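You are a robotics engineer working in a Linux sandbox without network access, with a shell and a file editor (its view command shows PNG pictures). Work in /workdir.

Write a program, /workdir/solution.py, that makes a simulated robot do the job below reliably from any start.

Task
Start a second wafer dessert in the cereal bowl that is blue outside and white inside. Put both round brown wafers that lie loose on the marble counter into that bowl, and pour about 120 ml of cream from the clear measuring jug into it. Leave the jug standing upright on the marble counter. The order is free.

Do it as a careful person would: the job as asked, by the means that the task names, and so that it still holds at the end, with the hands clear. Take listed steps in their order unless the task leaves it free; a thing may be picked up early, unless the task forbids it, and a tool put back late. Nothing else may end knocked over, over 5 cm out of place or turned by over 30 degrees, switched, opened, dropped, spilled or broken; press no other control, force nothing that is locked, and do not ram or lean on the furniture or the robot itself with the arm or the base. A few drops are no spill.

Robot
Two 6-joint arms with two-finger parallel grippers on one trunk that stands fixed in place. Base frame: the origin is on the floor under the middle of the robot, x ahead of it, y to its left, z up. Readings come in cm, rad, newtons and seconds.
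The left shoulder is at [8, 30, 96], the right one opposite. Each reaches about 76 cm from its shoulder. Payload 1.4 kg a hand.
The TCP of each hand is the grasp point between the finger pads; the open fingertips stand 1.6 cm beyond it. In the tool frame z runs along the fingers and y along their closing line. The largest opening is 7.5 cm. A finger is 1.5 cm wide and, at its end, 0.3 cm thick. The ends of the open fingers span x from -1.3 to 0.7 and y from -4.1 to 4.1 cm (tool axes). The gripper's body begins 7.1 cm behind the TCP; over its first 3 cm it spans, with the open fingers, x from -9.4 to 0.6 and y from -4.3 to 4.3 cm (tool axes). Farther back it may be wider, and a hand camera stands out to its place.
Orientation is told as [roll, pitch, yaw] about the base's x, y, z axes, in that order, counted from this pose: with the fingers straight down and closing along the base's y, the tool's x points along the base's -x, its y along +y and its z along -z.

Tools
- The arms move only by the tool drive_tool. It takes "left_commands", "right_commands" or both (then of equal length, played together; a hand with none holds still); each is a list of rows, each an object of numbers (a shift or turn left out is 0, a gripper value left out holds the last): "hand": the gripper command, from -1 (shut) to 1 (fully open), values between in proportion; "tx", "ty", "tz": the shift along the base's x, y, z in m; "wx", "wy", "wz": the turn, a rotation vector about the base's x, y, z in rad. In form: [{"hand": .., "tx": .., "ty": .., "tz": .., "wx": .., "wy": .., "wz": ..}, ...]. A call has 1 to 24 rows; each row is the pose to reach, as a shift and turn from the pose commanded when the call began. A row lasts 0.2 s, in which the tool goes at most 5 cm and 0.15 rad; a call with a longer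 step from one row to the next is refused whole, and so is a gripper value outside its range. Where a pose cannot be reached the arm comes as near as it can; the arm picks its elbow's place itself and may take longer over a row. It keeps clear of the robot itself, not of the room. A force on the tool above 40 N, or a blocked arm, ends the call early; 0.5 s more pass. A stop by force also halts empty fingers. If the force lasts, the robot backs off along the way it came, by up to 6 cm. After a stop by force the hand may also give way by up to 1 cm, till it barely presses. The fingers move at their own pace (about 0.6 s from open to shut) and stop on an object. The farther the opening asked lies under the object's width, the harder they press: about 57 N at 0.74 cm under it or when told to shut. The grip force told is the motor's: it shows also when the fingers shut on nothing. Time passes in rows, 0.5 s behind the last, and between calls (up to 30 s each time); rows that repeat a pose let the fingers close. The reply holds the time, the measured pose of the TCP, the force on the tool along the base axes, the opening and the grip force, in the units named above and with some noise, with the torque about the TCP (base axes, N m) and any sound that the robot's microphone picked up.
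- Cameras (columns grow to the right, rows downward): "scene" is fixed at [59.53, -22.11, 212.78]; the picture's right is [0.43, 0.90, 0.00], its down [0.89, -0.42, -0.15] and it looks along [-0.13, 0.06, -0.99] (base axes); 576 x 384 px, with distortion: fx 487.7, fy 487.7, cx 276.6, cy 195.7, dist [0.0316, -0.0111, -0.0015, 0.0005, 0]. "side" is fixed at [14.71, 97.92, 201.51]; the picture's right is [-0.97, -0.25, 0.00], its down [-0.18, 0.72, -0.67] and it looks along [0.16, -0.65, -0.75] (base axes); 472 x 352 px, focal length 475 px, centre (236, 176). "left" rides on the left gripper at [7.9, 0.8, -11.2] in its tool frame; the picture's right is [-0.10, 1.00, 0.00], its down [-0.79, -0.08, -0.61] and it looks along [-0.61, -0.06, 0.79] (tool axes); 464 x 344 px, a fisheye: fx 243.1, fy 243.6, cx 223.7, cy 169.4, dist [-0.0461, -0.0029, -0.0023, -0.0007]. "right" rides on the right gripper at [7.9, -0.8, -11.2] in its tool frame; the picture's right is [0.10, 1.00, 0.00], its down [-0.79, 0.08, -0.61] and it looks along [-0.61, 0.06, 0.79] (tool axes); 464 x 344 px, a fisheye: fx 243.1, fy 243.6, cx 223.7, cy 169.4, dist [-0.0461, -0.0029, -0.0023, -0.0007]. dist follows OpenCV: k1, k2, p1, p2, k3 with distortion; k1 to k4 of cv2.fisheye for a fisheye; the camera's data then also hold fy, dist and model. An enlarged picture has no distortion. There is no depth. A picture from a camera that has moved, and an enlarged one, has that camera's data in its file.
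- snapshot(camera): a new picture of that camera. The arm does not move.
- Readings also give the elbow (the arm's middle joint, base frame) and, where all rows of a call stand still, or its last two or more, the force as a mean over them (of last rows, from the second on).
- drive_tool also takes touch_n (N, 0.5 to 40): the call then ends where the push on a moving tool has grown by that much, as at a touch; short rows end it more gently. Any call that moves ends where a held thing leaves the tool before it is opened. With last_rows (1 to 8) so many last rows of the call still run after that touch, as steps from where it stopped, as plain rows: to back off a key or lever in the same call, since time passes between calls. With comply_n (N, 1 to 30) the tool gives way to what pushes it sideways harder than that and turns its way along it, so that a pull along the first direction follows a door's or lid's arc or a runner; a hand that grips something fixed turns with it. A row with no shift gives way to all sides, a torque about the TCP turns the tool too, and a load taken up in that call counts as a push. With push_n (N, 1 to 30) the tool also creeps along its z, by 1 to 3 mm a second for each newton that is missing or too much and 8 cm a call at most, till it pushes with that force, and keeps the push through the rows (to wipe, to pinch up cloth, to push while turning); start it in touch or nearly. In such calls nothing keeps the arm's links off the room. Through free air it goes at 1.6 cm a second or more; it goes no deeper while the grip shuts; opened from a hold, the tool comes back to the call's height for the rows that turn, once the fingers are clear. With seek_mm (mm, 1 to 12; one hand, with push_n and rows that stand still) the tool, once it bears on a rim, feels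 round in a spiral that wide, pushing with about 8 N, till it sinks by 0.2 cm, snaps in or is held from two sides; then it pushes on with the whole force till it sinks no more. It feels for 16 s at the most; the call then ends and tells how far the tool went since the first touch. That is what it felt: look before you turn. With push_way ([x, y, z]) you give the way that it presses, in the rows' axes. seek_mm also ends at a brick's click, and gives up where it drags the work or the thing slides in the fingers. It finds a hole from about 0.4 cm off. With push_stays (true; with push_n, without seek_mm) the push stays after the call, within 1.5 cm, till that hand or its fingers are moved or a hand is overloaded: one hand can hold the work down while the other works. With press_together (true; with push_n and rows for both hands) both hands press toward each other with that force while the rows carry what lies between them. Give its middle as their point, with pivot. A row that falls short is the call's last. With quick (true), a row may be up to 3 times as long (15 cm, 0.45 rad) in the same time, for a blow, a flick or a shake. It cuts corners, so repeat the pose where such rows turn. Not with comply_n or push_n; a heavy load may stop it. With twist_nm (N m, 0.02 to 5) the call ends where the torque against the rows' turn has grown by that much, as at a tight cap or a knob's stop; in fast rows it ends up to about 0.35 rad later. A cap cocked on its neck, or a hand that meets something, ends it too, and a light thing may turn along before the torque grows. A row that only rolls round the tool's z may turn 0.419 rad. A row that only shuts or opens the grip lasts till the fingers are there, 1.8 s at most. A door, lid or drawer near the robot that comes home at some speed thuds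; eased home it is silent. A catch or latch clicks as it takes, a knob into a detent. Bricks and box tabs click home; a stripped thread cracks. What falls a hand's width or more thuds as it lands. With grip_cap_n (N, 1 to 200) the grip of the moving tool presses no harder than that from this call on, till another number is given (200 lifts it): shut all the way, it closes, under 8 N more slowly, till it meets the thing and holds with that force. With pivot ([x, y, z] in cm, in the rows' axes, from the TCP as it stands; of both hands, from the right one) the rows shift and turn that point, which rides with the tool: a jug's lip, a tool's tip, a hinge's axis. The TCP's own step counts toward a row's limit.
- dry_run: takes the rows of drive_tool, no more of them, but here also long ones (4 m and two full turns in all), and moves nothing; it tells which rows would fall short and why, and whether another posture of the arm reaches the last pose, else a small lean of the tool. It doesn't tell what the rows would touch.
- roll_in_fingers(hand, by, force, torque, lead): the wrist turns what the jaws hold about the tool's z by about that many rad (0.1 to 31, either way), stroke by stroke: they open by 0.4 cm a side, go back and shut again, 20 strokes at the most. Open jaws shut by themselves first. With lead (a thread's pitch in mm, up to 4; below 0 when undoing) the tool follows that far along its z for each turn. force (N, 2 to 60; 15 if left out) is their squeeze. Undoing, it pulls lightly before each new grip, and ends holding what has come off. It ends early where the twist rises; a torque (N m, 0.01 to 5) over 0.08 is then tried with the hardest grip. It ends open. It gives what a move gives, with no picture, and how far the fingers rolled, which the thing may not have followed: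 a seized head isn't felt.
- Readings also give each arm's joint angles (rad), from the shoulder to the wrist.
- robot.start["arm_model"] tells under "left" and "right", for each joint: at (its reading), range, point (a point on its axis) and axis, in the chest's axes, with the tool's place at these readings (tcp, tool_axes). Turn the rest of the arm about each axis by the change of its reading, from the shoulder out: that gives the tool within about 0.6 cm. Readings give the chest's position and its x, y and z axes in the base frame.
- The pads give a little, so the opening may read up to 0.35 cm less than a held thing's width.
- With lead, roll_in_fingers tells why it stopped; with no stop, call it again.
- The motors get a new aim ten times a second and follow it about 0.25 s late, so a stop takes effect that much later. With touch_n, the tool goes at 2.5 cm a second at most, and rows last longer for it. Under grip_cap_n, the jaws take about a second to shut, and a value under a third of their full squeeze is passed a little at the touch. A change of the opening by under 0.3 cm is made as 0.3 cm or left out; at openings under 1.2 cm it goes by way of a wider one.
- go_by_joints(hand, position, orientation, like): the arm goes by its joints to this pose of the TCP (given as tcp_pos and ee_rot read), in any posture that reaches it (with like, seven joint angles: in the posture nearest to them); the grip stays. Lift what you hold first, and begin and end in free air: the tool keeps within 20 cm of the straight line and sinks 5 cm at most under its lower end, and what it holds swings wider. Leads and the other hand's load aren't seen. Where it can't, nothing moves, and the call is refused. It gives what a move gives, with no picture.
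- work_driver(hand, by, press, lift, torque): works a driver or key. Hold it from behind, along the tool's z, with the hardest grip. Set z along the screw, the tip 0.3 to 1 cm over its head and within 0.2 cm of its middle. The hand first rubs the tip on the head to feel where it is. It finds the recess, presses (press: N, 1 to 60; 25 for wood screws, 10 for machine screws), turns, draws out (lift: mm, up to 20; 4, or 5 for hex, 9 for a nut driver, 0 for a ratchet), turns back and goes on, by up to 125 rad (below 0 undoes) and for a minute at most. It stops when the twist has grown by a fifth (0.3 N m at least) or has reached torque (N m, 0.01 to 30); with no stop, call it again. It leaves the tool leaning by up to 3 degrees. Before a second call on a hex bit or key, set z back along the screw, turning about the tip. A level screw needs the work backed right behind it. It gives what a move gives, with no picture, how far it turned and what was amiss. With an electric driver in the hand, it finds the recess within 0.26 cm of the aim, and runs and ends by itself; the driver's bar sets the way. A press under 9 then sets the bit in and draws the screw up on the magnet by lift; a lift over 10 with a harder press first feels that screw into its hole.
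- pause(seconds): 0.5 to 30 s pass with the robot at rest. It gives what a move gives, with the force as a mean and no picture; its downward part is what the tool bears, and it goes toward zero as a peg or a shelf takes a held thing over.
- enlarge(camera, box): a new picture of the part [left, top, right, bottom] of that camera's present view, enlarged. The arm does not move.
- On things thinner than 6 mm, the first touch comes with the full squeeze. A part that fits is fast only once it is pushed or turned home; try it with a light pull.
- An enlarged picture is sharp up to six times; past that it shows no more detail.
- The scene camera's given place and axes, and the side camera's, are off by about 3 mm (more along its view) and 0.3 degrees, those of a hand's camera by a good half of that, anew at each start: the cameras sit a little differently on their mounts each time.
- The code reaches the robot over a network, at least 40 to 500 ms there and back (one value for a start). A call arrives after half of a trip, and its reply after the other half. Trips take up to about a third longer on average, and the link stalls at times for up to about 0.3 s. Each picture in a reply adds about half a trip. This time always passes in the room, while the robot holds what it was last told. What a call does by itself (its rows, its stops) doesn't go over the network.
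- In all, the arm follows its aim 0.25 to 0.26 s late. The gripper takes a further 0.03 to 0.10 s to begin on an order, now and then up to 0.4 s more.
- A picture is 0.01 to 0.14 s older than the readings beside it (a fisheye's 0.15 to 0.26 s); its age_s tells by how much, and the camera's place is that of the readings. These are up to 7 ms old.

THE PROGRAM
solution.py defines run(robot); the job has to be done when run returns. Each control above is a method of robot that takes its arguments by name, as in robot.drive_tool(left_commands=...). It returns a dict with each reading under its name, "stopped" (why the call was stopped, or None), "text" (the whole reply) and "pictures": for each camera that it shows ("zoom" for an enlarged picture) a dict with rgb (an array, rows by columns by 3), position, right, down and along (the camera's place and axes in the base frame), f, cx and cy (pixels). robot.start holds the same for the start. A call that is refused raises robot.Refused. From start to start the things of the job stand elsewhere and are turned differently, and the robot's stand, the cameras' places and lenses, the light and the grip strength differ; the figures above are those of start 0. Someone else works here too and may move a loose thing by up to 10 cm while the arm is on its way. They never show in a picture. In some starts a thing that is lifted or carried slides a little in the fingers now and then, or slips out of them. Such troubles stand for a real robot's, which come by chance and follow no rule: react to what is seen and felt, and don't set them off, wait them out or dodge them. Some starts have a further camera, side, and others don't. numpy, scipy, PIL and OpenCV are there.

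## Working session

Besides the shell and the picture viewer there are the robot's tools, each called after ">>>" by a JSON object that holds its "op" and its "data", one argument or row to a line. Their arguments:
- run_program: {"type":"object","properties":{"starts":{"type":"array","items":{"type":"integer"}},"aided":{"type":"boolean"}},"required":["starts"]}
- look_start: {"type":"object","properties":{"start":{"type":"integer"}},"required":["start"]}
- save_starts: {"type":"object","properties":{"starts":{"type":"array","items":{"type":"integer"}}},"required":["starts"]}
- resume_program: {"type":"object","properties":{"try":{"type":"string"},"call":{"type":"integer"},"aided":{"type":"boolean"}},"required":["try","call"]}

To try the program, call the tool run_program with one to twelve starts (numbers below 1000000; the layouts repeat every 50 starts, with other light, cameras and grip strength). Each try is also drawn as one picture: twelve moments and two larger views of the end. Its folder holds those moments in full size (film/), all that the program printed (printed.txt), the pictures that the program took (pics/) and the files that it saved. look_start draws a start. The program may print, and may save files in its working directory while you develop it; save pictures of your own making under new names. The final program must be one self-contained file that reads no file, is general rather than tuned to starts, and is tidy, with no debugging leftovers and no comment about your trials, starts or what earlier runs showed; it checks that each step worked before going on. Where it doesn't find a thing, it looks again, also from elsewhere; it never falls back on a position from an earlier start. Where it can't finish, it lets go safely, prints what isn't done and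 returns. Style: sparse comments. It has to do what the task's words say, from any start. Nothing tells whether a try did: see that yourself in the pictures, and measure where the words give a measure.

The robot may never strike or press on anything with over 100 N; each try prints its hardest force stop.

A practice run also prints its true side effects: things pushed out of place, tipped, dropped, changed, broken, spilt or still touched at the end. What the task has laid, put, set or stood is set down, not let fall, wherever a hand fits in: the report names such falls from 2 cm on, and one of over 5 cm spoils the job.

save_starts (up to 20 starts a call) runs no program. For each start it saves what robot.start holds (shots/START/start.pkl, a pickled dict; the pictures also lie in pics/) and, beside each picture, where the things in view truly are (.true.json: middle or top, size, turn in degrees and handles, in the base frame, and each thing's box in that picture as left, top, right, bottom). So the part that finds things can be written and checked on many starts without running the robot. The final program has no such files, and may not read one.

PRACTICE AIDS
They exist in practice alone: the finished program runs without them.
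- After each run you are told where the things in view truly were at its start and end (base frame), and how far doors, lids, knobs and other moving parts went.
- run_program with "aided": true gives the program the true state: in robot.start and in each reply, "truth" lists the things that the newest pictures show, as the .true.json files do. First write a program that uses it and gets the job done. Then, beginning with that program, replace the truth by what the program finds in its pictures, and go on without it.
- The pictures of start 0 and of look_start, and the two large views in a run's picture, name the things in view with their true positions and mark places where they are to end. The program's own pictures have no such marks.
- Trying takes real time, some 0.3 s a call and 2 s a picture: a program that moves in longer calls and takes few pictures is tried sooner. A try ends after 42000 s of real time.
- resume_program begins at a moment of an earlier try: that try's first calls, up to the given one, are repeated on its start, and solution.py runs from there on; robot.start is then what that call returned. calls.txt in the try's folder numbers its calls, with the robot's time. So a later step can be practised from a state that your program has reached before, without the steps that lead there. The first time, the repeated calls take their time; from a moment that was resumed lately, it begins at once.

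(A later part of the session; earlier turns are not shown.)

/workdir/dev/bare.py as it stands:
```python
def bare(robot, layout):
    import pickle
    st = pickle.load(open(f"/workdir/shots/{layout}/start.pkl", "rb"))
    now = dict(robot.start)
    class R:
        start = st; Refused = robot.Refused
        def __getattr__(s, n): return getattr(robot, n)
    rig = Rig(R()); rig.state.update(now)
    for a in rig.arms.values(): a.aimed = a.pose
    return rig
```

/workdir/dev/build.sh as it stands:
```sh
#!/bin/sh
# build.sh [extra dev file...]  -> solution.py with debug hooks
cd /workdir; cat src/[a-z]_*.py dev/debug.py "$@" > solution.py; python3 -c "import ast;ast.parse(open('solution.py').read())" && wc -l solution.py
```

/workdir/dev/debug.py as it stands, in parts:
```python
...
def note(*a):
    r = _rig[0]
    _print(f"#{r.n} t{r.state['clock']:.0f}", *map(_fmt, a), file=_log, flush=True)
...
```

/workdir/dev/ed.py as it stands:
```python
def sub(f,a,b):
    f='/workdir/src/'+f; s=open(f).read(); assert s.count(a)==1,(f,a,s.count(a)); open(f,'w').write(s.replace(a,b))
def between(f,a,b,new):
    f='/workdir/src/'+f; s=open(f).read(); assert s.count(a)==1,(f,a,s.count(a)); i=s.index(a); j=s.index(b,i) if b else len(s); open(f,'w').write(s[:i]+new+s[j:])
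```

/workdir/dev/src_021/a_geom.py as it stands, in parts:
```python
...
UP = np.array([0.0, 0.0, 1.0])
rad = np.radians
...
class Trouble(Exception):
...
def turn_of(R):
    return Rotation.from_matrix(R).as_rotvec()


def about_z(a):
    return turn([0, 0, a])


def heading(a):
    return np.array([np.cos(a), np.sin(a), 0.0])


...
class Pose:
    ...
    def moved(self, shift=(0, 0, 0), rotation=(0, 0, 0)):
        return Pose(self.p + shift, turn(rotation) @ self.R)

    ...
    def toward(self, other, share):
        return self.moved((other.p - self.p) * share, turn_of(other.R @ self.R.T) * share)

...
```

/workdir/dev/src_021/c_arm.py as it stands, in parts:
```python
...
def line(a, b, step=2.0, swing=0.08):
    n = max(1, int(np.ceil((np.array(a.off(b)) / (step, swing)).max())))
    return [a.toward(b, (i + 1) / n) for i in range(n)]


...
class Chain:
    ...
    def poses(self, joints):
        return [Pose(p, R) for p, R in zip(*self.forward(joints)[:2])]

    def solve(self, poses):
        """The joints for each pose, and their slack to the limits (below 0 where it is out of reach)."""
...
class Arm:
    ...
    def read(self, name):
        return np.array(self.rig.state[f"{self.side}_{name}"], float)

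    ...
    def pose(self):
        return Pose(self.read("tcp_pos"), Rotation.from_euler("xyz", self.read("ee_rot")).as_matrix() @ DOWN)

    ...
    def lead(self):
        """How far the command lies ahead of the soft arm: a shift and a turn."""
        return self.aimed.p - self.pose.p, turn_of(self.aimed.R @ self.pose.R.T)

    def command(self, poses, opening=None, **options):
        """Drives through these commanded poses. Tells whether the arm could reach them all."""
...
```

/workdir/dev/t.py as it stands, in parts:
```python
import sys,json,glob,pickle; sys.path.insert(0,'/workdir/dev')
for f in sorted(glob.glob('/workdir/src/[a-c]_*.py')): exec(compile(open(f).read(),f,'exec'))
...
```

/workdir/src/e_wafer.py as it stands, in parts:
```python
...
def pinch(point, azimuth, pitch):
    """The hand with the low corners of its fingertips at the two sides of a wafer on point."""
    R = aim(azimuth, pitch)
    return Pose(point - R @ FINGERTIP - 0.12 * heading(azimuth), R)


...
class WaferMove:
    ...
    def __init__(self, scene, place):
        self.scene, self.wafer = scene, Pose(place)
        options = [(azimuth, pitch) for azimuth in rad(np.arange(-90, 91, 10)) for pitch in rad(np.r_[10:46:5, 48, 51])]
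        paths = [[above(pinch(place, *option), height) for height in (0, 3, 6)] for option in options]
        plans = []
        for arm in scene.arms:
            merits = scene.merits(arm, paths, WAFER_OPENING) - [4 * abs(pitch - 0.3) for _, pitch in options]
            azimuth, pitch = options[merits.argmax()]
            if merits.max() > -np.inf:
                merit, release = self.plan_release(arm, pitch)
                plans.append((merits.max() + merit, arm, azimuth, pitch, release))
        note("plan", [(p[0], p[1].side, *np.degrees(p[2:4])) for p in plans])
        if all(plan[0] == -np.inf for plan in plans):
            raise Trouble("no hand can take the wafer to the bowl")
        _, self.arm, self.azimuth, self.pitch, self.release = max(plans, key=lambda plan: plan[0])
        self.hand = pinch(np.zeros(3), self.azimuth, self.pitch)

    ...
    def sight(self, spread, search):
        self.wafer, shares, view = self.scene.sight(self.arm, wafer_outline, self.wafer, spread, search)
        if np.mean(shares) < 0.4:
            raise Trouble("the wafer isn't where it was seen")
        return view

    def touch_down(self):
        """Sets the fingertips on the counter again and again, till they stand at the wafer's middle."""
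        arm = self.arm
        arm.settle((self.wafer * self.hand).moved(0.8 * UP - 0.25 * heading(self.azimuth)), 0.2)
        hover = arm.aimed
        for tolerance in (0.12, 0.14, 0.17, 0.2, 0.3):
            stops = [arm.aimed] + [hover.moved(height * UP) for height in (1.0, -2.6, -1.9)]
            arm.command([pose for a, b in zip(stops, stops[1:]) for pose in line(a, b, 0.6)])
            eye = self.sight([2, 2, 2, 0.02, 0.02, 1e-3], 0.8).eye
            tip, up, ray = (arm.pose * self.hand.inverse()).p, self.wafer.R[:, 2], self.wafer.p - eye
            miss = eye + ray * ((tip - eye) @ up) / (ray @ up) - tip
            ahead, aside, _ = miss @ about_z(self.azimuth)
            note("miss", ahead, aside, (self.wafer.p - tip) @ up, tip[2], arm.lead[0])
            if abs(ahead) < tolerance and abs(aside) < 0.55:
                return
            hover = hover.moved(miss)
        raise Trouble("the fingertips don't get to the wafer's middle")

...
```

```bash
cd /workdir && python3 - <<'E'
import sys; sys.path.insert(0,'/workdir/dev')
from ed import *
sub('e_wafer.py','0.12 * heading(azimuth), R)','0.08 * heading(azimuth), R)')
sub('e_wafer.py','rad(np.r_[10:46:5, 48, 51])','rad(np.r_[25:46:5, 48, 51])')
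sub('e_wafer.py','4 * abs(pitch - 0.3)','4 * abs(pitch - rad(33))')
sub('e_wafer.py','0.8 * UP - 0.25 * heading(self.azimuth))','0.8 * UP - 0.15 * heading(self.azimuth))')
between('e_wafer.py','            arm.command([pose for a, b in zip(stops','            if abs(ahead) < tolerance','''            if not arm.command([pose for a, b in zip(stops, stops[1:]) for pose in line(a, b, 0.6)]):
                break
            self.sight([2, 2, 2, 0.02, 0.02, 1e-3], 0.8)
            ahead, aside, up = ((self.wafer * self.hand).p - arm.pose.p) @ about_z(self.azimuth)
            # A wafer that seems to lie over the fingertips has been judged too near.
            ahead += 0.5 * up
            note("miss", ahead, aside, up, arm.lead[0])
''')
sub('e_wafer.py','hover = hover.moved(miss)','hover = hover.moved(about_z(self.azimuth) @ [ahead, aside, 0])')
sub('e_wafer.py','''        view = self.scene''' if False else '''        self.wafer, shares, view = self.scene.sight(self.arm, wafer_outline, self.wafer, spread, search)
        if np.mean(shares) < 0.4:
            raise Trouble("the wafer isn't where it was seen")
        return view
''','''        self.wafer, shares, _ = self.scene.sight(self.arm, wafer_outline, self.wafer, spread, search)
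        if np.mean(shares) < 0.4:
            raise Trouble("the wafer isn't where it was seen")
''')
E
cat > dev/x7.py <<'E'
def run(robot):
    rig = bare(robot, 7); arm = rig.arms["left"]
    arm.aimed = arm.pose.moved([-0.21, -0.13, -1.0], [0.018, 0.037, 0.01])
    def show(tag):
        q = arm.chain.solve([arm.aimed])[0][0]; q0 = arm.chain.solve([arm.pose])[0][0]
        note(tag, arm.pose.p, np.degrees(turn_of(arm.pose.R @ p0.R.T)), arm.lead, "dq", np.round(q - q0, 3).tolist().__repr__(), "F", arm.read("ft_force"))
    p0 = arm.pose
    show("start")
    def attempt(tag, poses, **k):
        t0 = rig.state["clock"]
        try:
            arm.command(poses, **k); show(tag + f" ok {len(poses)} rows {rig.state['clock']-t0:.1f}s"); return True
        except Trouble as t:
            show(tag + f" BLOCK {rig.state['clock']-t0:.1f}s " + str(t)[25:60]); return False
    X = arm.aimed
    for hold, top in ((1, 103), (2, 104.2), (6, 106)):
        for k in range(24):
            X = X.moved(0.6 * UP, 0.5 * turn_of(p0.R @ arm.pose.R.T))
            back = X.toward(arm.pose, 0.3)
            if not attempt(f"hold{hold}", [X] * hold + [back]): return
            if arm.pose.p[2] > top: break
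E
sh dev/build.sh dev/bare.py dev/x7.py
```

```text
1472 solution.py
```

>>> {"op": "resume_program", "data": {
  "try": "017_start7",
  "call": 117,
  "aided": true
}}

```text
start 7: the program ran to its end; ended at 207 s after 20 calls; force stops 0; side effects: jug is still touched; picture: runs/023_start7/film.png
truly, at the start (base frame, cm): vanilla wafer middle [54.5, 23.3, 90.4], turned -16.0 degrees; cereal bowl middle [66.4, 9.4, 93.4], turned 79.0 degrees; vanilla wafer middle [50.7, 6.5, 90.4], turned -9.0 degrees; measuring jug middle [62.2, -18.9, 97.2], turned 28.0 degrees; counter front top [61.0, 5.0, 90.0], turned -90.0 degrees; right dish cupboard door middle [52.4, -21.9, 51.1], turned to 0.0 degrees (shut 0.0, open 108.0); left dish cupboard door middle [52.4, 17.9, 51.1], turned to 0.0 degrees (shut 0.0, open 108.0)
truly, at the end (base frame, cm): vanilla wafer middle [67.2, 7.5, 91.6], turned -15.0 degrees; cereal bowl middle [66.4, 9.4, 93.4], turned 79.0 degrees; vanilla wafer middle [68.3, 8.8, 91.2], turned 27.0 degrees; measuring jug middle [57.4, -14.9, 97.9], turned -169.0 degrees; counter front top [61.0, 5.0, 90.0], turned -90.0 degrees; banana slice middle [88.5, -4.8, 93.7], turned 74.0 degrees; banana slice middle [89.7, -1.9, 93.4], turned -38.0 degrees; banana slice middle [91.6, -7.6, 93.9], turned -150.0 degrees; banana slice middle [91.6, -4.6, 93.1], turned 46.0 degrees
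truly, parts that move: right dish cupboard door turns from 0 (shut) to 108 (open) degrees: 0 at the start, 0 to 0 on the way, 0 at the end; left dish cupboard door turns from 0 (shut) to 108 (open) degrees: 0 at the start, 0 to 0 on the way, 0 at the end
```

```bash
cd /workdir && cut -c1-230 runs/023_start7/log.txt
```

```text
#0 t184 start [ 50.25 -17.67  99.6 ] [0. 0. 0.] [[-0.21 -0.13 -1.  ] [0.02 0.04 0.01]] dq [0.005, 0.017, -0.011, 0.022, 0.01, 0.019] F [-5.4  4.1 -0.4]
#1 t185       TRUE wafer [67.20 7.50 91.60] yaw -15.00 tilt 19
#1 t185       TRUE wafer [68.30 8.80 91.20] yaw 27.00 tilt 0
#1 t185       TRUE bowl [66.40 9.40 93.40] yaw 79.00 tilt 0
#1 t185       TRUE jug [59.40 -16.10 97.40] yaw -170.00 tilt 2
#1 t185 hold1 ok 2 rows 1.2s [ 50.21 -17.56  99.81] [0.44 0.57 0.01] [[-0.11 -0.2  -0.49] [0.   0.02 0.01]] dq [0.004, 0.009, -0.002, 0.0, 0.008, 0.013] F [ 1.  -0.8  1.1]
#2 t186 hold1 ok 2 rows 1.1s [ 50.22 -17.53  99.81] [ 0.53  0.67 -0.03] [[-0.13 -0.2  -0.01] [0.   0.01 0.01]] dq [0.005, 0.004, -0.011, 0.01, 0.009, 0.014] F [-5.8  4.8 -1.5]
#3 t187 hold1 ok 2 rows 1.1s [ 50.13 -17.44 100.01] [0.73 1.18 0.15] [[-0.04 -0.28  0.21] [-0.  0.  0.]] dq [0.005, 0.004, -0.012, 0.001, 0.007, 0.009] F [ 1.8 -1.8  0.4]
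#4 t188 hold1 ok 2 rows 1.1s [ 50.1  -17.41 100.04] [0.94 1.3  0.05] [[-0.03 -0.28  0.66] [-0.01 -0.01  0.01]] dq [0.005, -0.004, -0.007, -0.006, 0.008, 0.012] F [-2.1  2.1 -1.9]
#5 t189 hold1 ok 2 rows 1.0s [ 50.06 -17.45 100.13] [0.91 1.37 0.06] [[-0.   -0.23  1.  ] [-0.01 -0.01  0.01]] dq [0.004, -0.01, -0.005, -0.01, 0.007, 0.008] F [ 4.8 -3.   0.1]
#6 t190 hold1 ok 2 rows 1.1s [ 50.09 -17.41 100.13] [0.81 1.3  0.17] [[-0.04 -0.29  1.45] [-0.02 -0.02  0.  ]] dq [0.005, -0.014, -0.011, -0.006, 0.006, 0.006] F [ 6.4 -3.9 -0.1]
#7 t192 hold1 ok 2 rows 1.1s [ 50.16 -17.36 100.21] [0.67 1.2  0.33] [[-0.1  -0.32  1.79] [-0.02 -0.03 -0.  ]] dq [0.006, -0.018, -0.015, -0.004, 0.005, 0.003] F [12.5 -9.3  0.4]
#8 t193       TRUE jug [59.10 -15.90 97.60] yaw -170.00 tilt 3
#8 t193 hold1 ok 2 rows 1.2s [ 50.13 -17.2  100.25] [1.07 1.63 0.44] [[-0.05 -0.47  2.19] [-0.03 -0.04 -0.  ]] dq [0.007, -0.022, -0.011, -0.022, 0.003, 0.002] F [-9.3  7.4 -5.7]
#9 t194 hold1 ok 2 rows 1.1s [ 49.95 -17.27 100.36] [1.21 1.75 0.16] [[ 0.12 -0.35  2.51] [-0.04 -0.05 -0.  ]] dq [0.004, -0.028, -0.006, -0.033, 0.003, 0.001] F [ 4.7 -3.1 -1.2]
#10 t195 hold1 ok 2 rows 1.1s [ 49.92 -17.29 100.29] [0.93 1.5  0.31] [[ 0.09 -0.35  3.04] [-0.04 -0.06 -0.01]] dq [0.003, -0.028, -0.023, -0.017, -0.001, -0.005] F [ 0.2  0.7 -2.4]
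#11 t196 hold1 ok 2 rows 1.0s [ 49.92 -17.29 100.4 ] [0.99 1.5  0.31] [[ 0.08 -0.36  3.33] [-0.05 -0.07 -0.01]] dq [0.003, -0.036, -0.012, -0.034, -0.002, -0.005] F [12.2 -8.  -0.9]
#12 t197 hold1 ok 2 rows 1.1s [ 49.88 -17.22 100.42] [1.18 1.83 0.29] [[ 0.12 -0.43  3.76] [-0.06 -0.08 -0.01]] dq [0.004, -0.042, -0.008, -0.047, -0.002, -0.008] F [-1.1  1.2 -4.9]
#13 t198       TRUE jug [58.80 -15.70 97.60] yaw -170.00 tilt 4
#13 t198 hold1 ok 2 rows 1.1s [ 49.9  -17.05 100.59] [1.14 1.94 0.42] [[ 0.09 -0.58  4.02] [-0.07 -0.09 -0.01]] dq [0.006, -0.042, -0.011, -0.054, -0.003, -0.012] F [ 14.  -10.3  -0.8]
#14 t199 hold1 ok 2 rows 1.1s [ 49.68 -17.14 100.58] [1.22 2.08 0.21] [[ 0.32 -0.43  4.5 ] [-0.07 -0.11 -0.01]] dq [0.002, -0.047, -0.011, -0.062, -0.005, -0.016] F [ 9.2 -6.2 -3.4]
#15 t200       TRUE jug [58.50 -15.70 97.70] yaw -170.00 tilt 4
#15 t200 hold1 ok 2 rows 1.1s [ 49.5  -17.1  100.58] [ 1.09  2.1  -0.12] [[ 0.43 -0.5   4.91] [-0.08 -0.12 -0.01]] dq [0.003, -0.049, -0.018, -0.065, 0.0, -0.018] F [-1.3  0.6 -5.3]
#16 t202       TRUE jug [58.20 -15.50 97.70] yaw -170.00 tilt 4
#16 t202 hold1 ok 2 rows 1.3s [ 49.22 -16.96 100.63] [ 1.26  2.49 -0.07] [[ 0.66 -0.63  5.28] [-0.09 -0.14 -0.01]] dq [0.003, -0.046, -0.026, -0.077, -0.0, -0.024] F [-7.8  5.7 -6.9]
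#17 t203 hold1 ok 2 rows 1.1s [ 49.34 -16.89 100.87] [0.93 2.21 0.13] [[ 0.45 -0.66  5.48] [-0.09 -0.15 -0.01]] dq [0.006, -0.054, -0.017, -0.082, 0.001, -0.03] F [12.  -9.5 -1.5]
#18 t204       TRUE jug [58.20 -15.50 98.30] yaw -170.00 tilt 4
#18 t204 hold1 ok 2 rows 1.1s [ 49.2  -16.9  101.31] [0.8  1.71 0.  ] [[ 0.63 -0.63  5.53] [-0.09 -0.15 -0.01]] dq [0.003, -0.051, -0.017, -0.092, 0.001, -0.03] F [13.1 -9.6 -2.4]
#19 t205       TRUE jug [58.10 -15.50 99.00] yaw -170.00 tilt 3
#19 t205 hold1 ok 2 rows 1.3s [ 49.11 -16.92 101.85] [ 0.62  0.97 -0.16] [[ 0.68 -0.61  5.54] [-0.1  -0.15 -0.01]] dq [0.002, -0.049, -0.018, -0.096, 0.001, -0.027] F [11.2 -7.4 -2.5]
#20 t207 TEXT 2 stopped stops so far: 1 | stopped in row 2 (left hand): the arm was blocked; the commanded pose is now the measured one
#20 t207       TRUE jug [57.40 -14.90 97.90] yaw -169.00 tilt 6
#20 t207 hold1 BLOCK 1.6s  (stopped in row 2 (left hand): the [ 48.5  -16.41 100.79] [2.7  4.55 0.19] [[0. 0. 0.] [0. 0. 0.]] dq [0.0, 0.0, 0.0, 0.0, 0.0, 0.0] F [-1.1  0.7  0.2]
```

```bash
cd /workdir && for s in 1 4 16; do echo == $s; grep -n " bar \| go \|TEXT" runs/017_start$s/log.txt | sed -n '/bar/,$p' | cut -c1-150 | head -24; done
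cat > dev/x7.py <<'E'
def run(robot):
    rig = bare(robot, 7); arm = rig.arms["left"]
    arm.aimed = arm.pose.moved([-0.21, -0.13, -1.0], [0.018, 0.037, 0.01])
    def show(tag):
        q = arm.chain.solve([arm.aimed])[0][0]; q0 = arm.chain.solve([arm.pose])[0][0]
        note(tag, arm.pose.p, np.degrees(turn_of(arm.pose.R @ p0.R.T)), arm.lead, "dq", np.round(q - q0, 3).tolist().__repr__(), "q", np.round(arm.joints, 3).tolist().__repr__())
    p0 = arm.pose
    show("start")
    def attempt(tag, poses, **k):
        t0 = rig.state["clock"]
        try:
            arm.command(poses, **k); show(tag + f" ok {len(poses)} rows {rig.state['clock']-t0:.1f}s"); return True
        except Trouble as t:
            show(tag + f" BLOCK {rig.state['clock']-t0:.1f}s " + str(t)[25:60]); return False
    a0 = arm.aimed
    attempt("lift", line(a0, a0.moved([-1, 0.6, 10], [-0.1, -0.15, -0.02]), 2.0))
    for j, d, n in ((1, -0.008, 8), (1, 0.008, 8), (2, -0.01, 8), (2, 0.01, 8), (3, -0.012, 9), (3, 0.012, 12), (3, -0.012, 9)):
        for k in range(n):
            q = arm.chain.solve([arm.aimed])[0][0]
            a, b = arm.chain.poses(np.array([q, q + d * np.eye(6)[j]]))
            if not attempt(f"j{j+1} {d}", [arm.aimed.moved(b.p - a.p, turn_of(b.R @ a.R.T))]): return
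E
sh dev/build.sh dev/bare.py dev/x7.py
```

```text
== 1
81:#106 t155 bar 0.96 56.1 offset [ 0.57  0.26 -0.15] sag [2.04 5.69 0.  ]
86:#110 t158 go [-0.24 -0.37 -2.45] [-3.08  0.58  0.78] 0.96 [[0.07 0.35 1.3 ] [ 0.02 -0.   -0.  ]]
88:#111 t160 go [ 0.28 -0.5  -0.85] [-2.73 -0.23 -0.02] 0.96 [[-0.21  0.86  2.15] [ 0.07  0.   -0.  ]]
90:#112 t161 go [ 0.28 -0.13 -0.3 ] [-0.85  0.47 -0.82] 0.96 [[-0.49  0.99  2.45] [ 0.09 -0.01  0.01]]
93:#114 t163 go [-0.05  0.2  -0.57] [1.59 1.13 0.37] 0.96 [[-0.44  0.79  3.01] [ 0.06 -0.03  0.01]]
95:#115 t166 go [-0.54  0.08 -0.2 ] [ 0.56  2.14 -0.2 ] 0.96 [[0.1  0.72 3.21] [ 0.05 -0.07  0.01]]
97:#116 t168 go [-0.55 -0.16 -0.65] [ 0.24  2.02 -0.47] 0.96 [[0.65 0.88 3.85] [ 0.04 -0.1   0.02]]
99:#117 t170 go [-0.51  0.2  -0.8 ] [0.25 1.94 0.34] 0.96 [[1.15 0.68 4.65] [ 0.04 -0.13  0.01]]
101:#118 t173 go [-0.44  0.07 -0.5 ] [-0.37  1.8   0.4 ] 0.96 [[1.59 0.61 5.14] [ 0.05 -0.17  0.  ]]
103:#119 t174 go [-0.27 -0.04 -0.39] [0.08 1.39 0.12] 0.96 [[1.87 0.65 5.53] [ 0.05 -0.19 -0.  ]]
108:#123 t178 go [ 0.22  0.07 -0.18] [0.07 0.01 0.12] 0.96 [[1.65 0.57 5.72] [ 0.05 -0.19 -0.  ]]
110:#124 t180 go [0.06 0.14 1.06] [-0.34 -0.98  0.65] 0.96 [[1.59 0.43 4.66] [ 0.05 -0.17 -0.01]]
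112:#125 t183 go [0.28 0.31 0.22] [ 0.22 -0.48  0.57] 0.96 [[1.31 0.13 4.44] [ 0.05 -0.16 -0.02]]
114:#126 t185 go [ 0.33 -0.    0.13] [0.07 0.07 0.12] 0.96 [[0.99 0.13 4.31] [ 0.05 -0.16 -0.03]]
118:#128 t187 go [0.25 0.03 0.32] [-0.07 -0.27  0.18] 0.96 [[0.73 0.11 3.99] [ 0.05 -0.16 -0.03]]
124:#131 t189 go [0.18 0.05 0.46] [ 0.32 -0.84  0.26] 0.96 [[0.56 0.05 3.53] [ 0.04 -0.15 -0.03]]
227:#188 t226 go [-0.06  0.2  -0.65] [-0.74  0.97 -0.07] 0.96 [[-0.02 -0.34  3.35] [ 0.04 -0.12 -0.02]]
229:#189 t228 go [-0.87 -0.36 -0.57] [-0.72  1.72 -0.27] 0.96 [[0.86 0.02 3.92] [ 0.05 -0.15 -0.02]]
231:#190 t230 go [-0.39 -0.18 -0.3 ] [ 0.39  0.24 -0.17] 0.96 [[1.24 0.2  4.22] [ 0.05 -0.15 -0.02]]
233:#191 t232 go [-0.22  0.02  0.04] [ 0.06  0.16 -0.47] 0.96 [[1.46 0.19 4.19] [ 0.05 -0.15 -0.01]]
236:#193 t234 go [-0.18 -0.01 -0.22] [ 0.8  -0.56 -0.89] 0.96 [[1.64 0.2  4.41] [ 0.03 -0.14  0.01]]
238:#194 t237 go [0.43 0.   1.21] [ 0.15 -2.55 -0.27] 0.96 [[1.21 0.2  3.2 ] [ 0.03 -0.1   0.01]]
240:#195 t239 go [ 0.42 -0.28  0.68] [-0.18 -1.72 -0.16] 0.96 [[0.79 0.48 2.52] [ 0.03 -0.07  0.02]]
242:#196 t241 go [ 0.33 -0.03  0.41] [-0.71 -1.33 -0.58] 0.96 [[0.46 0.51 2.11] [ 0.04 -0.05  0.03]]
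== 4
87:#111 t174 bar 0.97 51.3 offset [0.26 0.17 0.33] sag [0.71 1.03 0.  ]
92:#115 t178 go [-0.38  0.31 -2.07] [1.81 3.61 0.54] 0.97 [[ 0.31 -0.28  1.44] [-0.02 -0.03 -0.  ]]
94:#116 t179 go [-0.6   0.49 -1.79] [3.15 4.11 0.73] 0.97 [[ 0.91 -0.77  3.23] [-0.08 -0.11 -0.02]]
95:#117 t180 go [-0.38  0.42 -1.75] [2.39 3.56 0.8 ] 0.97 [[ 1.29 -1.18  4.98] [-0.12 -0.17 -0.03]]
97:#118 t181 go [ 0.28 -0.08 -0.33] [0.65 0.7  0.57] 0.97 [[ 1.   -1.1   5.31] [-0.13 -0.18 -0.04]]
99:#119 t182 go [ 0.16 -0.08 -1.41] [ 0.77  0.6  -0.05] 0.97 [[ 0.84 -1.02  6.72] [-0.14 -0.19 -0.04]]
101:#120 t183 go [ 0.21 -0.07 -0.53] [ 0.13  0.27 -0.1 ] 0.97 [[ 0.64 -0.95  7.25] [-0.15 -0.2  -0.04]]
104:#122 t186 go [-0.31 -0.06 -0.11] [-0.71  0.64 -0.72] 0.97 [[ 0.94 -0.89  7.36] [-0.14 -0.21 -0.02]]
106:#123 t188 go [-0.17 -0.07 -0.43] [-0.29 -0.25 -0.9 ] 0.97 [[ 1.11 -0.82  7.8 ] [-0.13 -0.2  -0.01]]
108:#124 t191 go [ 0.1  -0.26 -0.01] [-0.57 -0.53 -0.66] 0.97 [[ 1.01 -0.56  7.81] [-0.12 -0.19  0.01]]
110:#125 t193 go [-0.15 -0.01  1.38] [-1.27 -1.45 -0.43] 0.97 [[ 1.15 -0.55  6.43] [-0.1  -0.16  0.01]]
112:#126 t195 go [ 0.12 -0.31  0.94] [-1.62 -1.66 -0.23] 0.97 [[ 1.03 -0.24  5.5 ] [-0.07 -0.14  0.02]]
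114:#127 t197 go [ 0.07 -0.25  0.66] [-1.19 -0.99 -0.24] 0.97 [[0.96 0.01 4.84] [-0.05 -0.12  0.02]]
119:#131 t201 go [ 0.21 -0.33 -2.19] [1.43 1.46 0.37] 0.97 [[0.76 0.34 7.03] [-0.08 -0.14  0.02]]
121:#132 t204 go [ 0.19  0.09 -0.27] [0.87 0.58 0.41] 0.97 [[0.57 0.25 7.3 ] [-0.09 -0.15  0.01]]
123:#133 t206 go [ 0.23  0.04 -0.22] [ 0.55  0.86 -0.06] 0.97 [[0.34 0.21 7.53] [-0.1  -0.17  0.01]]
125:#134 t208 go [ 0.22  0.01 -0.19] [0.14 0.31 0.48] 0.97 [[0.12 0.2  7.72] [-0.1  -0.17  0.  ]]
129:#136 t210 go [ 0.25 -0.12  0.05] [-0.22  0.1   0.15] 0.97 [[-0.13  0.32  7.67] [-0.1  -0.18 -0.  ]]
135:#139 t213 go [ 0.08 -0.   -0.12] [ 0.21 -0.05 -0.08] 0.97 [[-0.22  0.32  7.8 ] [-0.1  -0.18 -0.  ]]
237:#196 t248 go [-0.51  0.47  0.16] [-0.68  0.08 -0.09] 0.96 [[ 0.16 -0.08  5.76] [-0.07 -0.14  0.01]]
239:#197 t250 go [-0.51  0.06  1.23] [-0.66 -1.38  0.07] 0.96 [[ 0.67 -0.15  4.53] [-0.06 -0.12  0.01]]
241:#198 t252 go [-0.1   0.01  0.41] [-0.6  -0.41 -0.33] 0.96 [[ 0.77 -0.16  4.12] [-0.05 -0.11  0.01]]
243:#199 t254 go [-0.1   0.1   0.09] [-0.34 -0.14 -0.07] 0.96 [[ 0.87 -0.25  4.03] [-0.04 -0.11  0.01]]
246:#201 t257 go [ 0.02 -0.13 -1.57] [1.63 0.87 0.75] 0.96 [[ 0.85 -0.12  5.59] [-0.07 -0.12  0.  ]]
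== 16
113:#146 t227 bar 0.99 52.4 offset [-0.12  0.45  0.27] sag [ 0.63 -1.15  0.  ]
118:#150 t231 go [-0.1  -0.4  -2.39] [-2.38  1.8  -0.83] 0.96 [[0.41 0.51 1.92] [ 0.02 -0.03  0.02]]
120:#151 t232 go [ 0.3  -0.28 -0.98] [-0.94  0.73 -0.53] 0.96 [[0.11 0.79 2.9 ] [ 0.04 -0.05  0.03]]
122:#152 t233 go [ 0.17 -0.05 -0.78] [ 0.06  0.84 -0.32] 0.96 [[-0.06  0.84  3.69] [ 0.04 -0.06  0.04]]
124:#153 t234 go [ 0.17  0.08 -0.21] [0.38 0.08 0.  ] 0.96 [[-0.22  0.75  3.9 ] [ 0.03 -0.06  0.04]]
127:#155 t237 go [-0.27 -0.07 -0.03] [0.3  0.6  0.85] 0.96 [[0.05 0.82 3.93] [ 0.03 -0.07  0.02]]
129:#156 t240 go [-0.62 -0.03 -1.14] [-0.75  2.68  0.27] 0.96 [[0.67 0.85 5.06] [ 0.04 -0.12  0.02]]
131:#157 t242 go [-0.13  0.04 -0.87] [-0.82  1.63  0.62] 0.96 [[0.8  0.81 5.93] [ 0.05 -0.15  0.01]]
136:#161 t246 go [ 0.02  0.16 -0.6 ] [ 0.19  0.83 -0.14] 0.96 [[0.79 0.65 6.53] [ 0.05 -0.16  0.01]]
138:#162 t249 go [0.06 0.19 1.46] [ 0.13 -1.17  0.43] 0.96 [[0.73 0.46 5.07] [ 0.05 -0.14  0.  ]]
140:#163 t251 go [0.2  0.05 0.54] [ 0.08 -0.39  0.59] 0.96 [[0.53 0.41 4.53] [ 0.05 -0.13 -0.01]]
142:#164 t254 go [ 0.14  0.11 -0.09] [0.16 0.23 0.11] 0.96 [[0.39 0.29 4.62] [ 0.05 -0.14 -0.01]]
146:#166 t256 go [ 0.32  0.17 -0.4 ] [-0.11  0.01  0.19] 0.96 [[0.07 0.13 5.02] [ 0.05 -0.14 -0.01]]
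152:#169 t259 go [ 0.28  0.04 -0.43] [-0.4   0.02 -0.37] 0.96 [[-0.21  0.09  5.45] [ 0.05 -0.14 -0.01]]
247:#232 t305 go [ 0.02  0.31 -1.51] [-0.94  1.4  -0.05] 0.96 [[-0.2  -0.17  3.95] [ 0.04 -0.09 -0.  ]]
249:#233 t306 go [-0.15 -0.05 -0.62] [-0.42  1.1   0.01] 0.96 [[-0.05 -0.12  4.57] [ 0.05 -0.11 -0.  ]]
251:#234 t309 go [-0.29 -0.21 -0.19] [ 0.09  0.59 -0.55] 0.96 [[0.25 0.09 4.76] [ 0.05 -0.12  0.01]]
253:#235 t311 go [-0.31 -0.11  0.57] [ 0.39 -0.16 -0.15] 0.96 [[0.56 0.2  4.19] [ 0.04 -0.12  0.01]]
256:#237 t314 go [ 0.1  -0.02  0.27] [ 1.   -0.82 -0.33] 0.96 [[0.46 0.22 3.92] [ 0.02 -0.11  0.02]]
258:#238 t316 go [0.17 0.05 0.82] [ 0.71 -1.9  -0.31] 0.96 [[0.29 0.18 3.09] [ 0.01 -0.07  0.02]]
260:#239 t318 go [ 0.15 -0.01  1.23] [ 0.11 -1.97 -0.36] 0.96 [[0.14 0.18 1.86] [ 0.01 -0.04  0.03]]
263:#241 t321 go [-0.02 -0.15  0.56] [-0.07 -0.27  0.16] 0.96 [[0.15 0.34 1.3 ] [ 0.01 -0.03  0.02]]
1472 solution.py
```

>>> {"op": "resume_program", "data": {
  "try": "017_start7",
  "call": 117,
  "aided": true
}}

```text
start 7: the program ran to its end; ended at 189 s after 4 calls; force stops 0; side effects: jug is still touched; picture: runs/024_start7/film.png
truly, at the start (base frame, cm): vanilla wafer middle [54.5, 23.3, 90.4], turned -16.0 degrees; cereal bowl middle [66.4, 9.4, 93.4], turned 79.0 degrees; vanilla wafer middle [50.7, 6.5, 90.4], turned -9.0 degrees; measuring jug middle [62.2, -18.9, 97.2], turned 28.0 degrees; counter front top [61.0, 5.0, 90.0], turned -90.0 degrees; right dish cupboard door middle [52.4, -21.9, 51.1], turned to 0.0 degrees (shut 0.0, open 108.0); left dish cupboard door middle [52.4, 17.9, 51.1], turned to 0.0 degrees (shut 0.0, open 108.0)
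truly, at the end (base frame, cm): vanilla wafer middle [67.2, 7.5, 91.6], turned -15.0 degrees; cereal bowl middle [66.4, 9.4, 93.4], turned 79.0 degrees; vanilla wafer middle [68.3, 8.8, 91.2], turned 27.0 degrees; measuring jug middle [56.5, -14.1, 98.1], turned -168.0 degrees; counter front top [61.0, 5.0, 90.0], turned -90.0 degrees; banana slice middle [88.5, -4.8, 93.7], turned 74.0 degrees; banana slice middle [89.7, -1.9, 93.4], turned -38.0 degrees; banana slice middle [91.6, -7.6, 93.9], turned -150.0 degrees; banana slice middle [91.6, -4.6, 93.1], turned 46.0 degrees
truly, parts that move: right dish cupboard door turns from 0 (shut) to 108 (open) degrees: 0 at the start, 0 to 0 on the way, 0 at the end; left dish cupboard door turns from 0 (shut) to 108 (open) degrees: 0 at the start, 0 to 0 on the way, 0 at the end
```

```bash
cd /workdir && grep -v "TRUE wafer" runs/024_start7/log.txt | cut -c1-230
```

```text
#0 t184 start [ 50.25 -17.67  99.6 ] [0. 0. 0.] [[-0.21 -0.13 -1.  ] [0.02 0.04 0.01]] dq [0.005, 0.017, -0.011, 0.022, 0.01, 0.019] q [0.667, 0.853, 1.016, 0.119, 0.86, -0.25]
#1 t186       TRUE bowl [66.40 9.40 93.40] yaw 79.00 tilt 0
#1 t186       TRUE jug [57.60 -14.90 98.70] yaw -170.00 tilt 5
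#1 t186 lift ok 6 rows 2.0s [ 48.64 -16.37 101.84] [1.4  3.21 0.32] [[ 0.4  -0.83  6.76] [-0.11 -0.17 -0.02]] dq [0.008, -0.058, -0.044, -0.078, 0.001, -0.029] q [0.667, 0.771, 1.038, 0.225, 0.859, -0.229]
#2 t187       TRUE jug [57.50 -14.90 99.70] yaw -169.00 tilt 5
#2 t187 j2 -0.008 ok 1 rows 0.9s [ 48.54 -16.36 102.82] [0.99 2.69 0.37] [[ 0.42 -0.78  6.27] [-0.1  -0.17 -0.02]] dq [0.007, -0.053, -0.035, -0.087, -0.001, -0.03] q [0.667, 0.757, 1.033, 0.23, 0.86, -0.227]
#3 t188 j2 -0.008 ok 1 rows 0.9s [ 48.44 -16.29 102.93] [1.06 2.82 0.39] [[ 0.44 -0.78  6.65] [-0.11 -0.17 -0.02]] dq [0.007, -0.056, -0.037, -0.091, -0.001, -0.031] q [0.667, 0.756, 1.031, 0.239, 0.86, -0.227]
#4 t189 TEXT 1 stopped stops so far: 1 | stopped in row 1 (left hand): the arm was blocked; the commanded pose is now the measured one
#4 t189       TRUE jug [56.50 -14.10 98.10] yaw -168.00 tilt 9
#4 t189 j2 -0.008 BLOCK 1.4s  (stopped in row 1 (left hand): the [ 47.71 -15.71 101.38] [3.51 7.1  1.01] [[0. 0. 0.] [0. 0. 0.]] dq [0.0, 0.0, 0.0, 0.0, 0.0, 0.0] q [0.667, 0.759, 1.042, 0.297, 0.862, -0.206]
```

```bash
cd /workdir && cat > dev/x7.py <<'E'
def run(robot):
    rig = bare(robot, 7); arm = rig.arms["left"]
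    arm.aimed = arm.pose.moved([-0.21, -0.13, -1.0], [0.018, 0.037, 0.01])
    def show(tag):
        q = arm.chain.solve([arm.aimed])[0][0]; q0 = arm.chain.solve([arm.pose])[0][0]
        note(tag, arm.pose.p, np.degrees(turn_of(arm.pose.R @ p0.R.T)), arm.lead, "dq", np.round(q - q0, 3).tolist().__repr__(), "q", np.round(arm.joints, 3).tolist().__repr__())
    p0 = arm.pose
    def attempt(tag, poses, **k):
        t0 = rig.state["clock"]; before = arm.pose
        try:
            arm.command(poses, **k); show(tag + f" ok {len(poses)} rows {rig.state['clock']-t0:.1f}s"); return True
        except Trouble as t:
            arm.aimed = before
            show(tag + f" BLOCK {rig.state['clock']-t0:.1f}s " + str(t)[25:60]); return False
    a0 = arm.aimed
    def joint(pose, d):
        q = arm.chain.solve([pose])[0][0]
        a, b = arm.chain.poses(np.array([q, q + d]))
        return pose.moved(b.p - a.p, turn_of(b.R @ a.R.T))
    up = a0.moved([-1, 0.6, 9.3], [-0.1, -0.15, -0.02])
    d = np.array([0, -0.008, -0.004, -0.003, 0, 0])
    for name, opts in (("comply", dict(comply_n=30)), ("quick", dict(quick=True)), ("touch", dict(touch_n=35))):
        attempt("lift", line(a0, up, 2.0))
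        for k in range(8):
            if not attempt(name, [joint(arm.aimed, d)], **opts): break
        attempt("down", line(arm.aimed, a0.moved(UP), 1.0))
    for speed in (4, 2, 1):
        poses = line(arm.aimed, up, 2.0)
        for k in range(12 // speed): poses.append(joint(poses[-1], d * speed))
        poses.append(joint(poses[-1], -3.5 * d))
        attempt(f"speed{speed}", poses)
        attempt("down", line(arm.aimed, a0.moved(UP), 1.0))
E
sh dev/build.sh dev/bare.py dev/x7.py
```

```text
1483 solution.py
```

>>> {"op": "resume_program", "data": {
  "try": "017_start7",
  "call": 117,
  "aided": true
}}

```text
start 7: the program ran to its end; ended at 217 s after 18 calls; force stops 0; side effects: jug is still touched; picture: runs/025_start7/film.png
truly, at the start (base frame, cm): vanilla wafer middle [54.5, 23.3, 90.4], turned -16.0 degrees; cereal bowl middle [66.4, 9.4, 93.4], turned 79.0 degrees; vanilla wafer middle [50.7, 6.5, 90.4], turned -9.0 degrees; measuring jug middle [62.2, -18.9, 97.2], turned 28.0 degrees; counter front top [61.0, 5.0, 90.0], turned -90.0 degrees; right dish cupboard door middle [52.4, -21.9, 51.1], turned to 0.0 degrees (shut 0.0, open 108.0); left dish cupboard door middle [52.4, 17.9, 51.1], turned to 0.0 degrees (shut 0.0, open 108.0)
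truly, at the end (base frame, cm): vanilla wafer middle [67.2, 7.5, 91.6], turned -15.0 degrees; cereal bowl middle [66.4, 9.4, 93.4], turned 79.0 degrees; vanilla wafer middle [68.3, 8.8, 91.2], turned 27.0 degrees; measuring jug middle [58.7, -16.6, 102.4], turned -169.0 degrees; counter front top [61.0, 5.0, 90.0], turned -90.0 degrees; banana slice middle [88.5, -4.8, 93.7], turned 74.0 degrees; banana slice middle [91.6, -7.6, 93.9], turned -150.0 degrees; banana slice middle [89.7, -1.9, 93.4], turned -38.0 degrees; banana slice middle [91.6, -4.6, 93.1], turned 46.0 degrees
truly, parts that move: right dish cupboard door turns from 0 (shut) to 108 (open) degrees: 0 at the start, 0 to 0 on the way, 0 at the end; left dish cupboard door turns from 0 (shut) to 108 (open) degrees: 0 at the start, 0 to 0 on the way, 0 at the end
```

```bash
cd /workdir && grep -v "TRUE wafer" runs/025_start7/log.txt | cut -c1-250
```

```text
#1 t186       TRUE bowl [66.40 9.40 93.40] yaw 79.00 tilt 0
#1 t186       TRUE jug [57.70 -15.10 98.60] yaw -170.00 tilt 4
#1 t186 lift ok 5 rows 1.8s [ 48.71 -16.47 101.72] [1.05 2.19 0.29] [[ 0.33 -0.73  6.18] [-0.1  -0.15 -0.02]] dq [0.006, -0.056, -0.031, -0.078, -0.003, -0.023] q [0.667, 0.766, 1.061, 0.194, 0.86, -0.236]
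#2 t186       TRUE jug [57.60 -15.00 99.40] yaw -170.00 tilt 4
#2 t186 comply ok 1 rows 0.9s [ 48.56 -16.41 102.34] [0.82 2.   0.28] [[ 0.45 -0.77  6.28] [-0.11 -0.16 -0.01]] dq [0.006, -0.053, -0.035, -0.087, -0.002, -0.024] q [0.668, 0.756, 1.059, 0.201, 0.862, -0.234]
#3 t188 TEXT 1 stopped stops so far: 1 | stopped in row 1 (left hand): the arm was blocked; the commanded pose is now the measured one
#3 t188       TRUE jug [56.80 -14.30 98.00] yaw -168.00 tilt 7
#3 t188 comply BLOCK 1.4s  (stopped in row 1 (left hand): the [ 47.91 -15.94 101.03] [2.78 5.68 0.76] [[ 0.65 -0.47  1.31] [-0.03 -0.06 -0.01]] dq [0.0, -0.001, -0.012, -0.045, -0.001, -0.02] q [0.668, 0.757, 1.07, 0.248, 0.864, -0.215]
#4 t189       TRUE jug [58.80 -15.80 97.70] yaw -169.00 tilt 4
#4 t189 down ok 4 rows 1.5s [ 49.68 -17.48 100.29] [1.12 2.81 0.61] [[ 0.36 -0.32 -0.69] [-0.   -0.01 -0.  ]] dq [0.001, 0.022, -0.008, -0.019, 0.003, -0.007] q [0.67, 0.845, 0.979, 0.199, 0.867, -0.223]
#5 t191 lift ok 5 rows 1.7s [ 48.59 -16.49 102.35] [0.76 2.31 0.78] [[ 0.45 -0.71  5.55] [-0.1  -0.15 -0.02]] dq [0.004, -0.045, -0.031, -0.08, -0.01, -0.035] q [0.67, 0.757, 1.058, 0.199, 0.871, -0.223]
#6 t192 quick ok 1 rows 1.1s [ 48.44 -16.49 102.67] [0.78 2.57 0.82] [[ 0.57 -0.69  5.95] [-0.1  -0.17 -0.02]] dq [0.003, -0.049, -0.029, -0.095, -0.011, -0.039] q [0.672, 0.752, 1.054, 0.208, 0.871, -0.218]
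#7 t194 TEXT 1 stopped stops so far: 2 | stopped in row 1 (left hand): the arm was blocked; the commanded pose is now the measured one
#7 t194 quick BLOCK 1.4s  (stopped in row 1 (left hand): the [ 47.76 -15.99 101.17] [3.16 6.28 1.24] [[ 0.68 -0.5   1.5 ] [-0.04 -0.06 -0.01]] dq [-0.0, -0.004, -0.008, -0.056, -0.003, -0.014] q [0.672, 0.756, 1.063, 0.262, 0.873, -0.204]
#8 t195 down ok 4 rows 1.5s [ 49.7  -17.54 100.19] [1.26 2.46 0.61] [[ 0.34 -0.26 -0.59] [-0.   -0.01 -0.  ]] dq [-0.0, 0.02, -0.009, -0.018, -0.0, -0.001] q [0.674, 0.846, 0.979, 0.197, 0.873, -0.229]
#9 t197       TRUE jug [57.50 -15.10 99.00] yaw -168.00 tilt 4
#9 t197 lift ok 5 rows 1.7s [ 48.55 -16.64 102.07] [1.1  2.4  0.55] [[ 0.49 -0.56  5.83] [-0.1  -0.15 -0.02]] dq [0.001, -0.054, -0.021, -0.089, -0.011, -0.03] q [0.672, 0.766, 1.051, 0.204, 0.867, -0.229]
#10 t198 touch ok 1 rows 1.0s [ 48.47 -16.61 102.36] [0.97 2.39 0.61] [[ 0.54 -0.57  6.26] [-0.11 -0.17 -0.02]] dq [0.001, -0.056, -0.026, -0.094, -0.011, -0.033] q [0.674, 0.759, 1.051, 0.208, 0.869, -0.225]
#11 t199 TEXT 1 stopped stops so far: 3 | stopped in row 1 (left hand): the arm was blocked; the commanded pose is now the measured one
#11 t199       TRUE jug [56.50 -14.30 98.00] yaw -167.00 tilt 8
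#11 t199 touch BLOCK 1.4s  (stopped in row 1 (left hand): the [ 47.72 -16.07 101.17] [3.12 6.35 1.14] [[ 0.75 -0.54  1.19] [-0.04 -0.07 -0.01]] dq [0.0, 0.001, -0.008, -0.057, -0.001, -0.021] q [0.674, 0.757, 1.058, 0.265, 0.871, -0.204]
#12 t201       TRUE jug [58.50 -15.70 97.70] yaw -167.00 tilt 4
#12 t201 down ok 4 rows 1.5s [ 49.53 -17.48 100.35] [1.3  2.97 0.75] [[ 0.51 -0.32 -0.75] [-0.   -0.01 -0.  ]] dq [-0.001, 0.027, -0.012, -0.023, -0.001, -0.009] q [0.674, 0.84, 0.984, 0.202, 0.873, -0.222]
#13 t204 TEXT 9 stopped stops so far: 4 | stopped in row 9 (left hand): the arm was blocked; the commanded pose is now the measured one
#13 t204       TRUE jug [56.30 -14.30 102.70] yaw -167.00 tilt 6
#13 t204 speed4 BLOCK 3.0s  (stopped in row 9 (left hand): the [ 47.51 -15.94 105.85] [0.34 4.47 1.42] [[ 2.02 -1.54 -5.5 ] [ 0.02 -0.03 -0.01]] dq [0.002, 0.132, -0.023, -0.094, 0.003, -0.04] q [0.672, 0.709, 1.004, 0.298, 0.869, -0.182]
#14 t205       TRUE jug [56.60 -14.50 101.20] yaw -167.00 tilt 7
#14 t205 down ok 1 rows 0.9s [ 47.91 -16.16 104.36] [1.03 4.77 1.38] [[ 2.13 -1.64 -4.76] [ 0.   -0.05 -0.01]] dq [0.002, 0.131, -0.035, -0.106, 0.001, -0.041] q [0.67, 0.737, 1.005, 0.284, 0.869, -0.188]
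#15 t208 TEXT 12 stopped stops so far: 5 | stopped in row 12 (left hand): the arm was blocked; the commanded pose is now the measured one
#15 t208       TRUE jug [56.20 -14.60 110.70] yaw -168.00 tilt 6
#15 t208 speed2 BLOCK 3.6s  (stopped in row 12 (left hand): th [ 47.29 -15.91 113.39] [-4.21  0.05  0.7 ] [[ 0.62 -0.25 -9.03] [0.09 0.08 0.01]] dq [0.002, 0.045, 0.191, -0.103, 0.017, -0.019] q [0.67, 0.691, 0.813, 0.389, 0.852, -0.171]
#16 t210       TRUE jug [58.20 -16.20 105.20] yaw -168.00 tilt 5
#16 t210 down ok 6 rows 1.9s [ 49.2  -17.49 107.87] [-3.66 -1.17 -0.09] [[ 0.84 -0.31 -8.27] [0.08 0.06 0.01]] dq [0.002, 0.092, 0.083, -0.06, 0.022, -0.028] q [0.672, 0.773, 0.888, 0.241, 0.852, -0.202]
#17 t215 TEXT 18 stopped left hand out of reach, approached as far as the arm can: row 17 (row 17: the arm is stretched; short by 0.8 cm and 0.017 rad) | stops so far: 6 | stopped in row 18 (left hand): the arm was blocked; the commanded pose is now 
#17 t215       TRUE jug [57.90 -16.40 112.80] yaw -169.00 tilt 9
#17 t215 speed1 BLOCK 4.6s  (stopped in row 18 (left hand): th [ 49.25 -17.77 115.3 ] [-7.01 -4.29 -1.01] [[-0.05  0.28 -7.43] [0.06 0.05 0.01]] dq [0.001, -0.078, 0.368, -0.192, 0.015, -0.016] q [0.67, 0.941, 0.335, 0.545, 0.829, -0.195]
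#18 t217       TRUE jug [58.70 -16.60 102.40] yaw -169.00 tilt 4
#18 t217 down ok 9 rows 2.5s [ 49.92 -17.86 105.31] [-1.38  0.45 -0.45] [[ 0.12  0.06 -5.71] [0.04 0.03 0.02]] dq [0.004, 0.013, 0.163, -0.123, 0.025, -0.007] q [0.668, 0.852, 0.812, 0.298, 0.846, -0.223]
```

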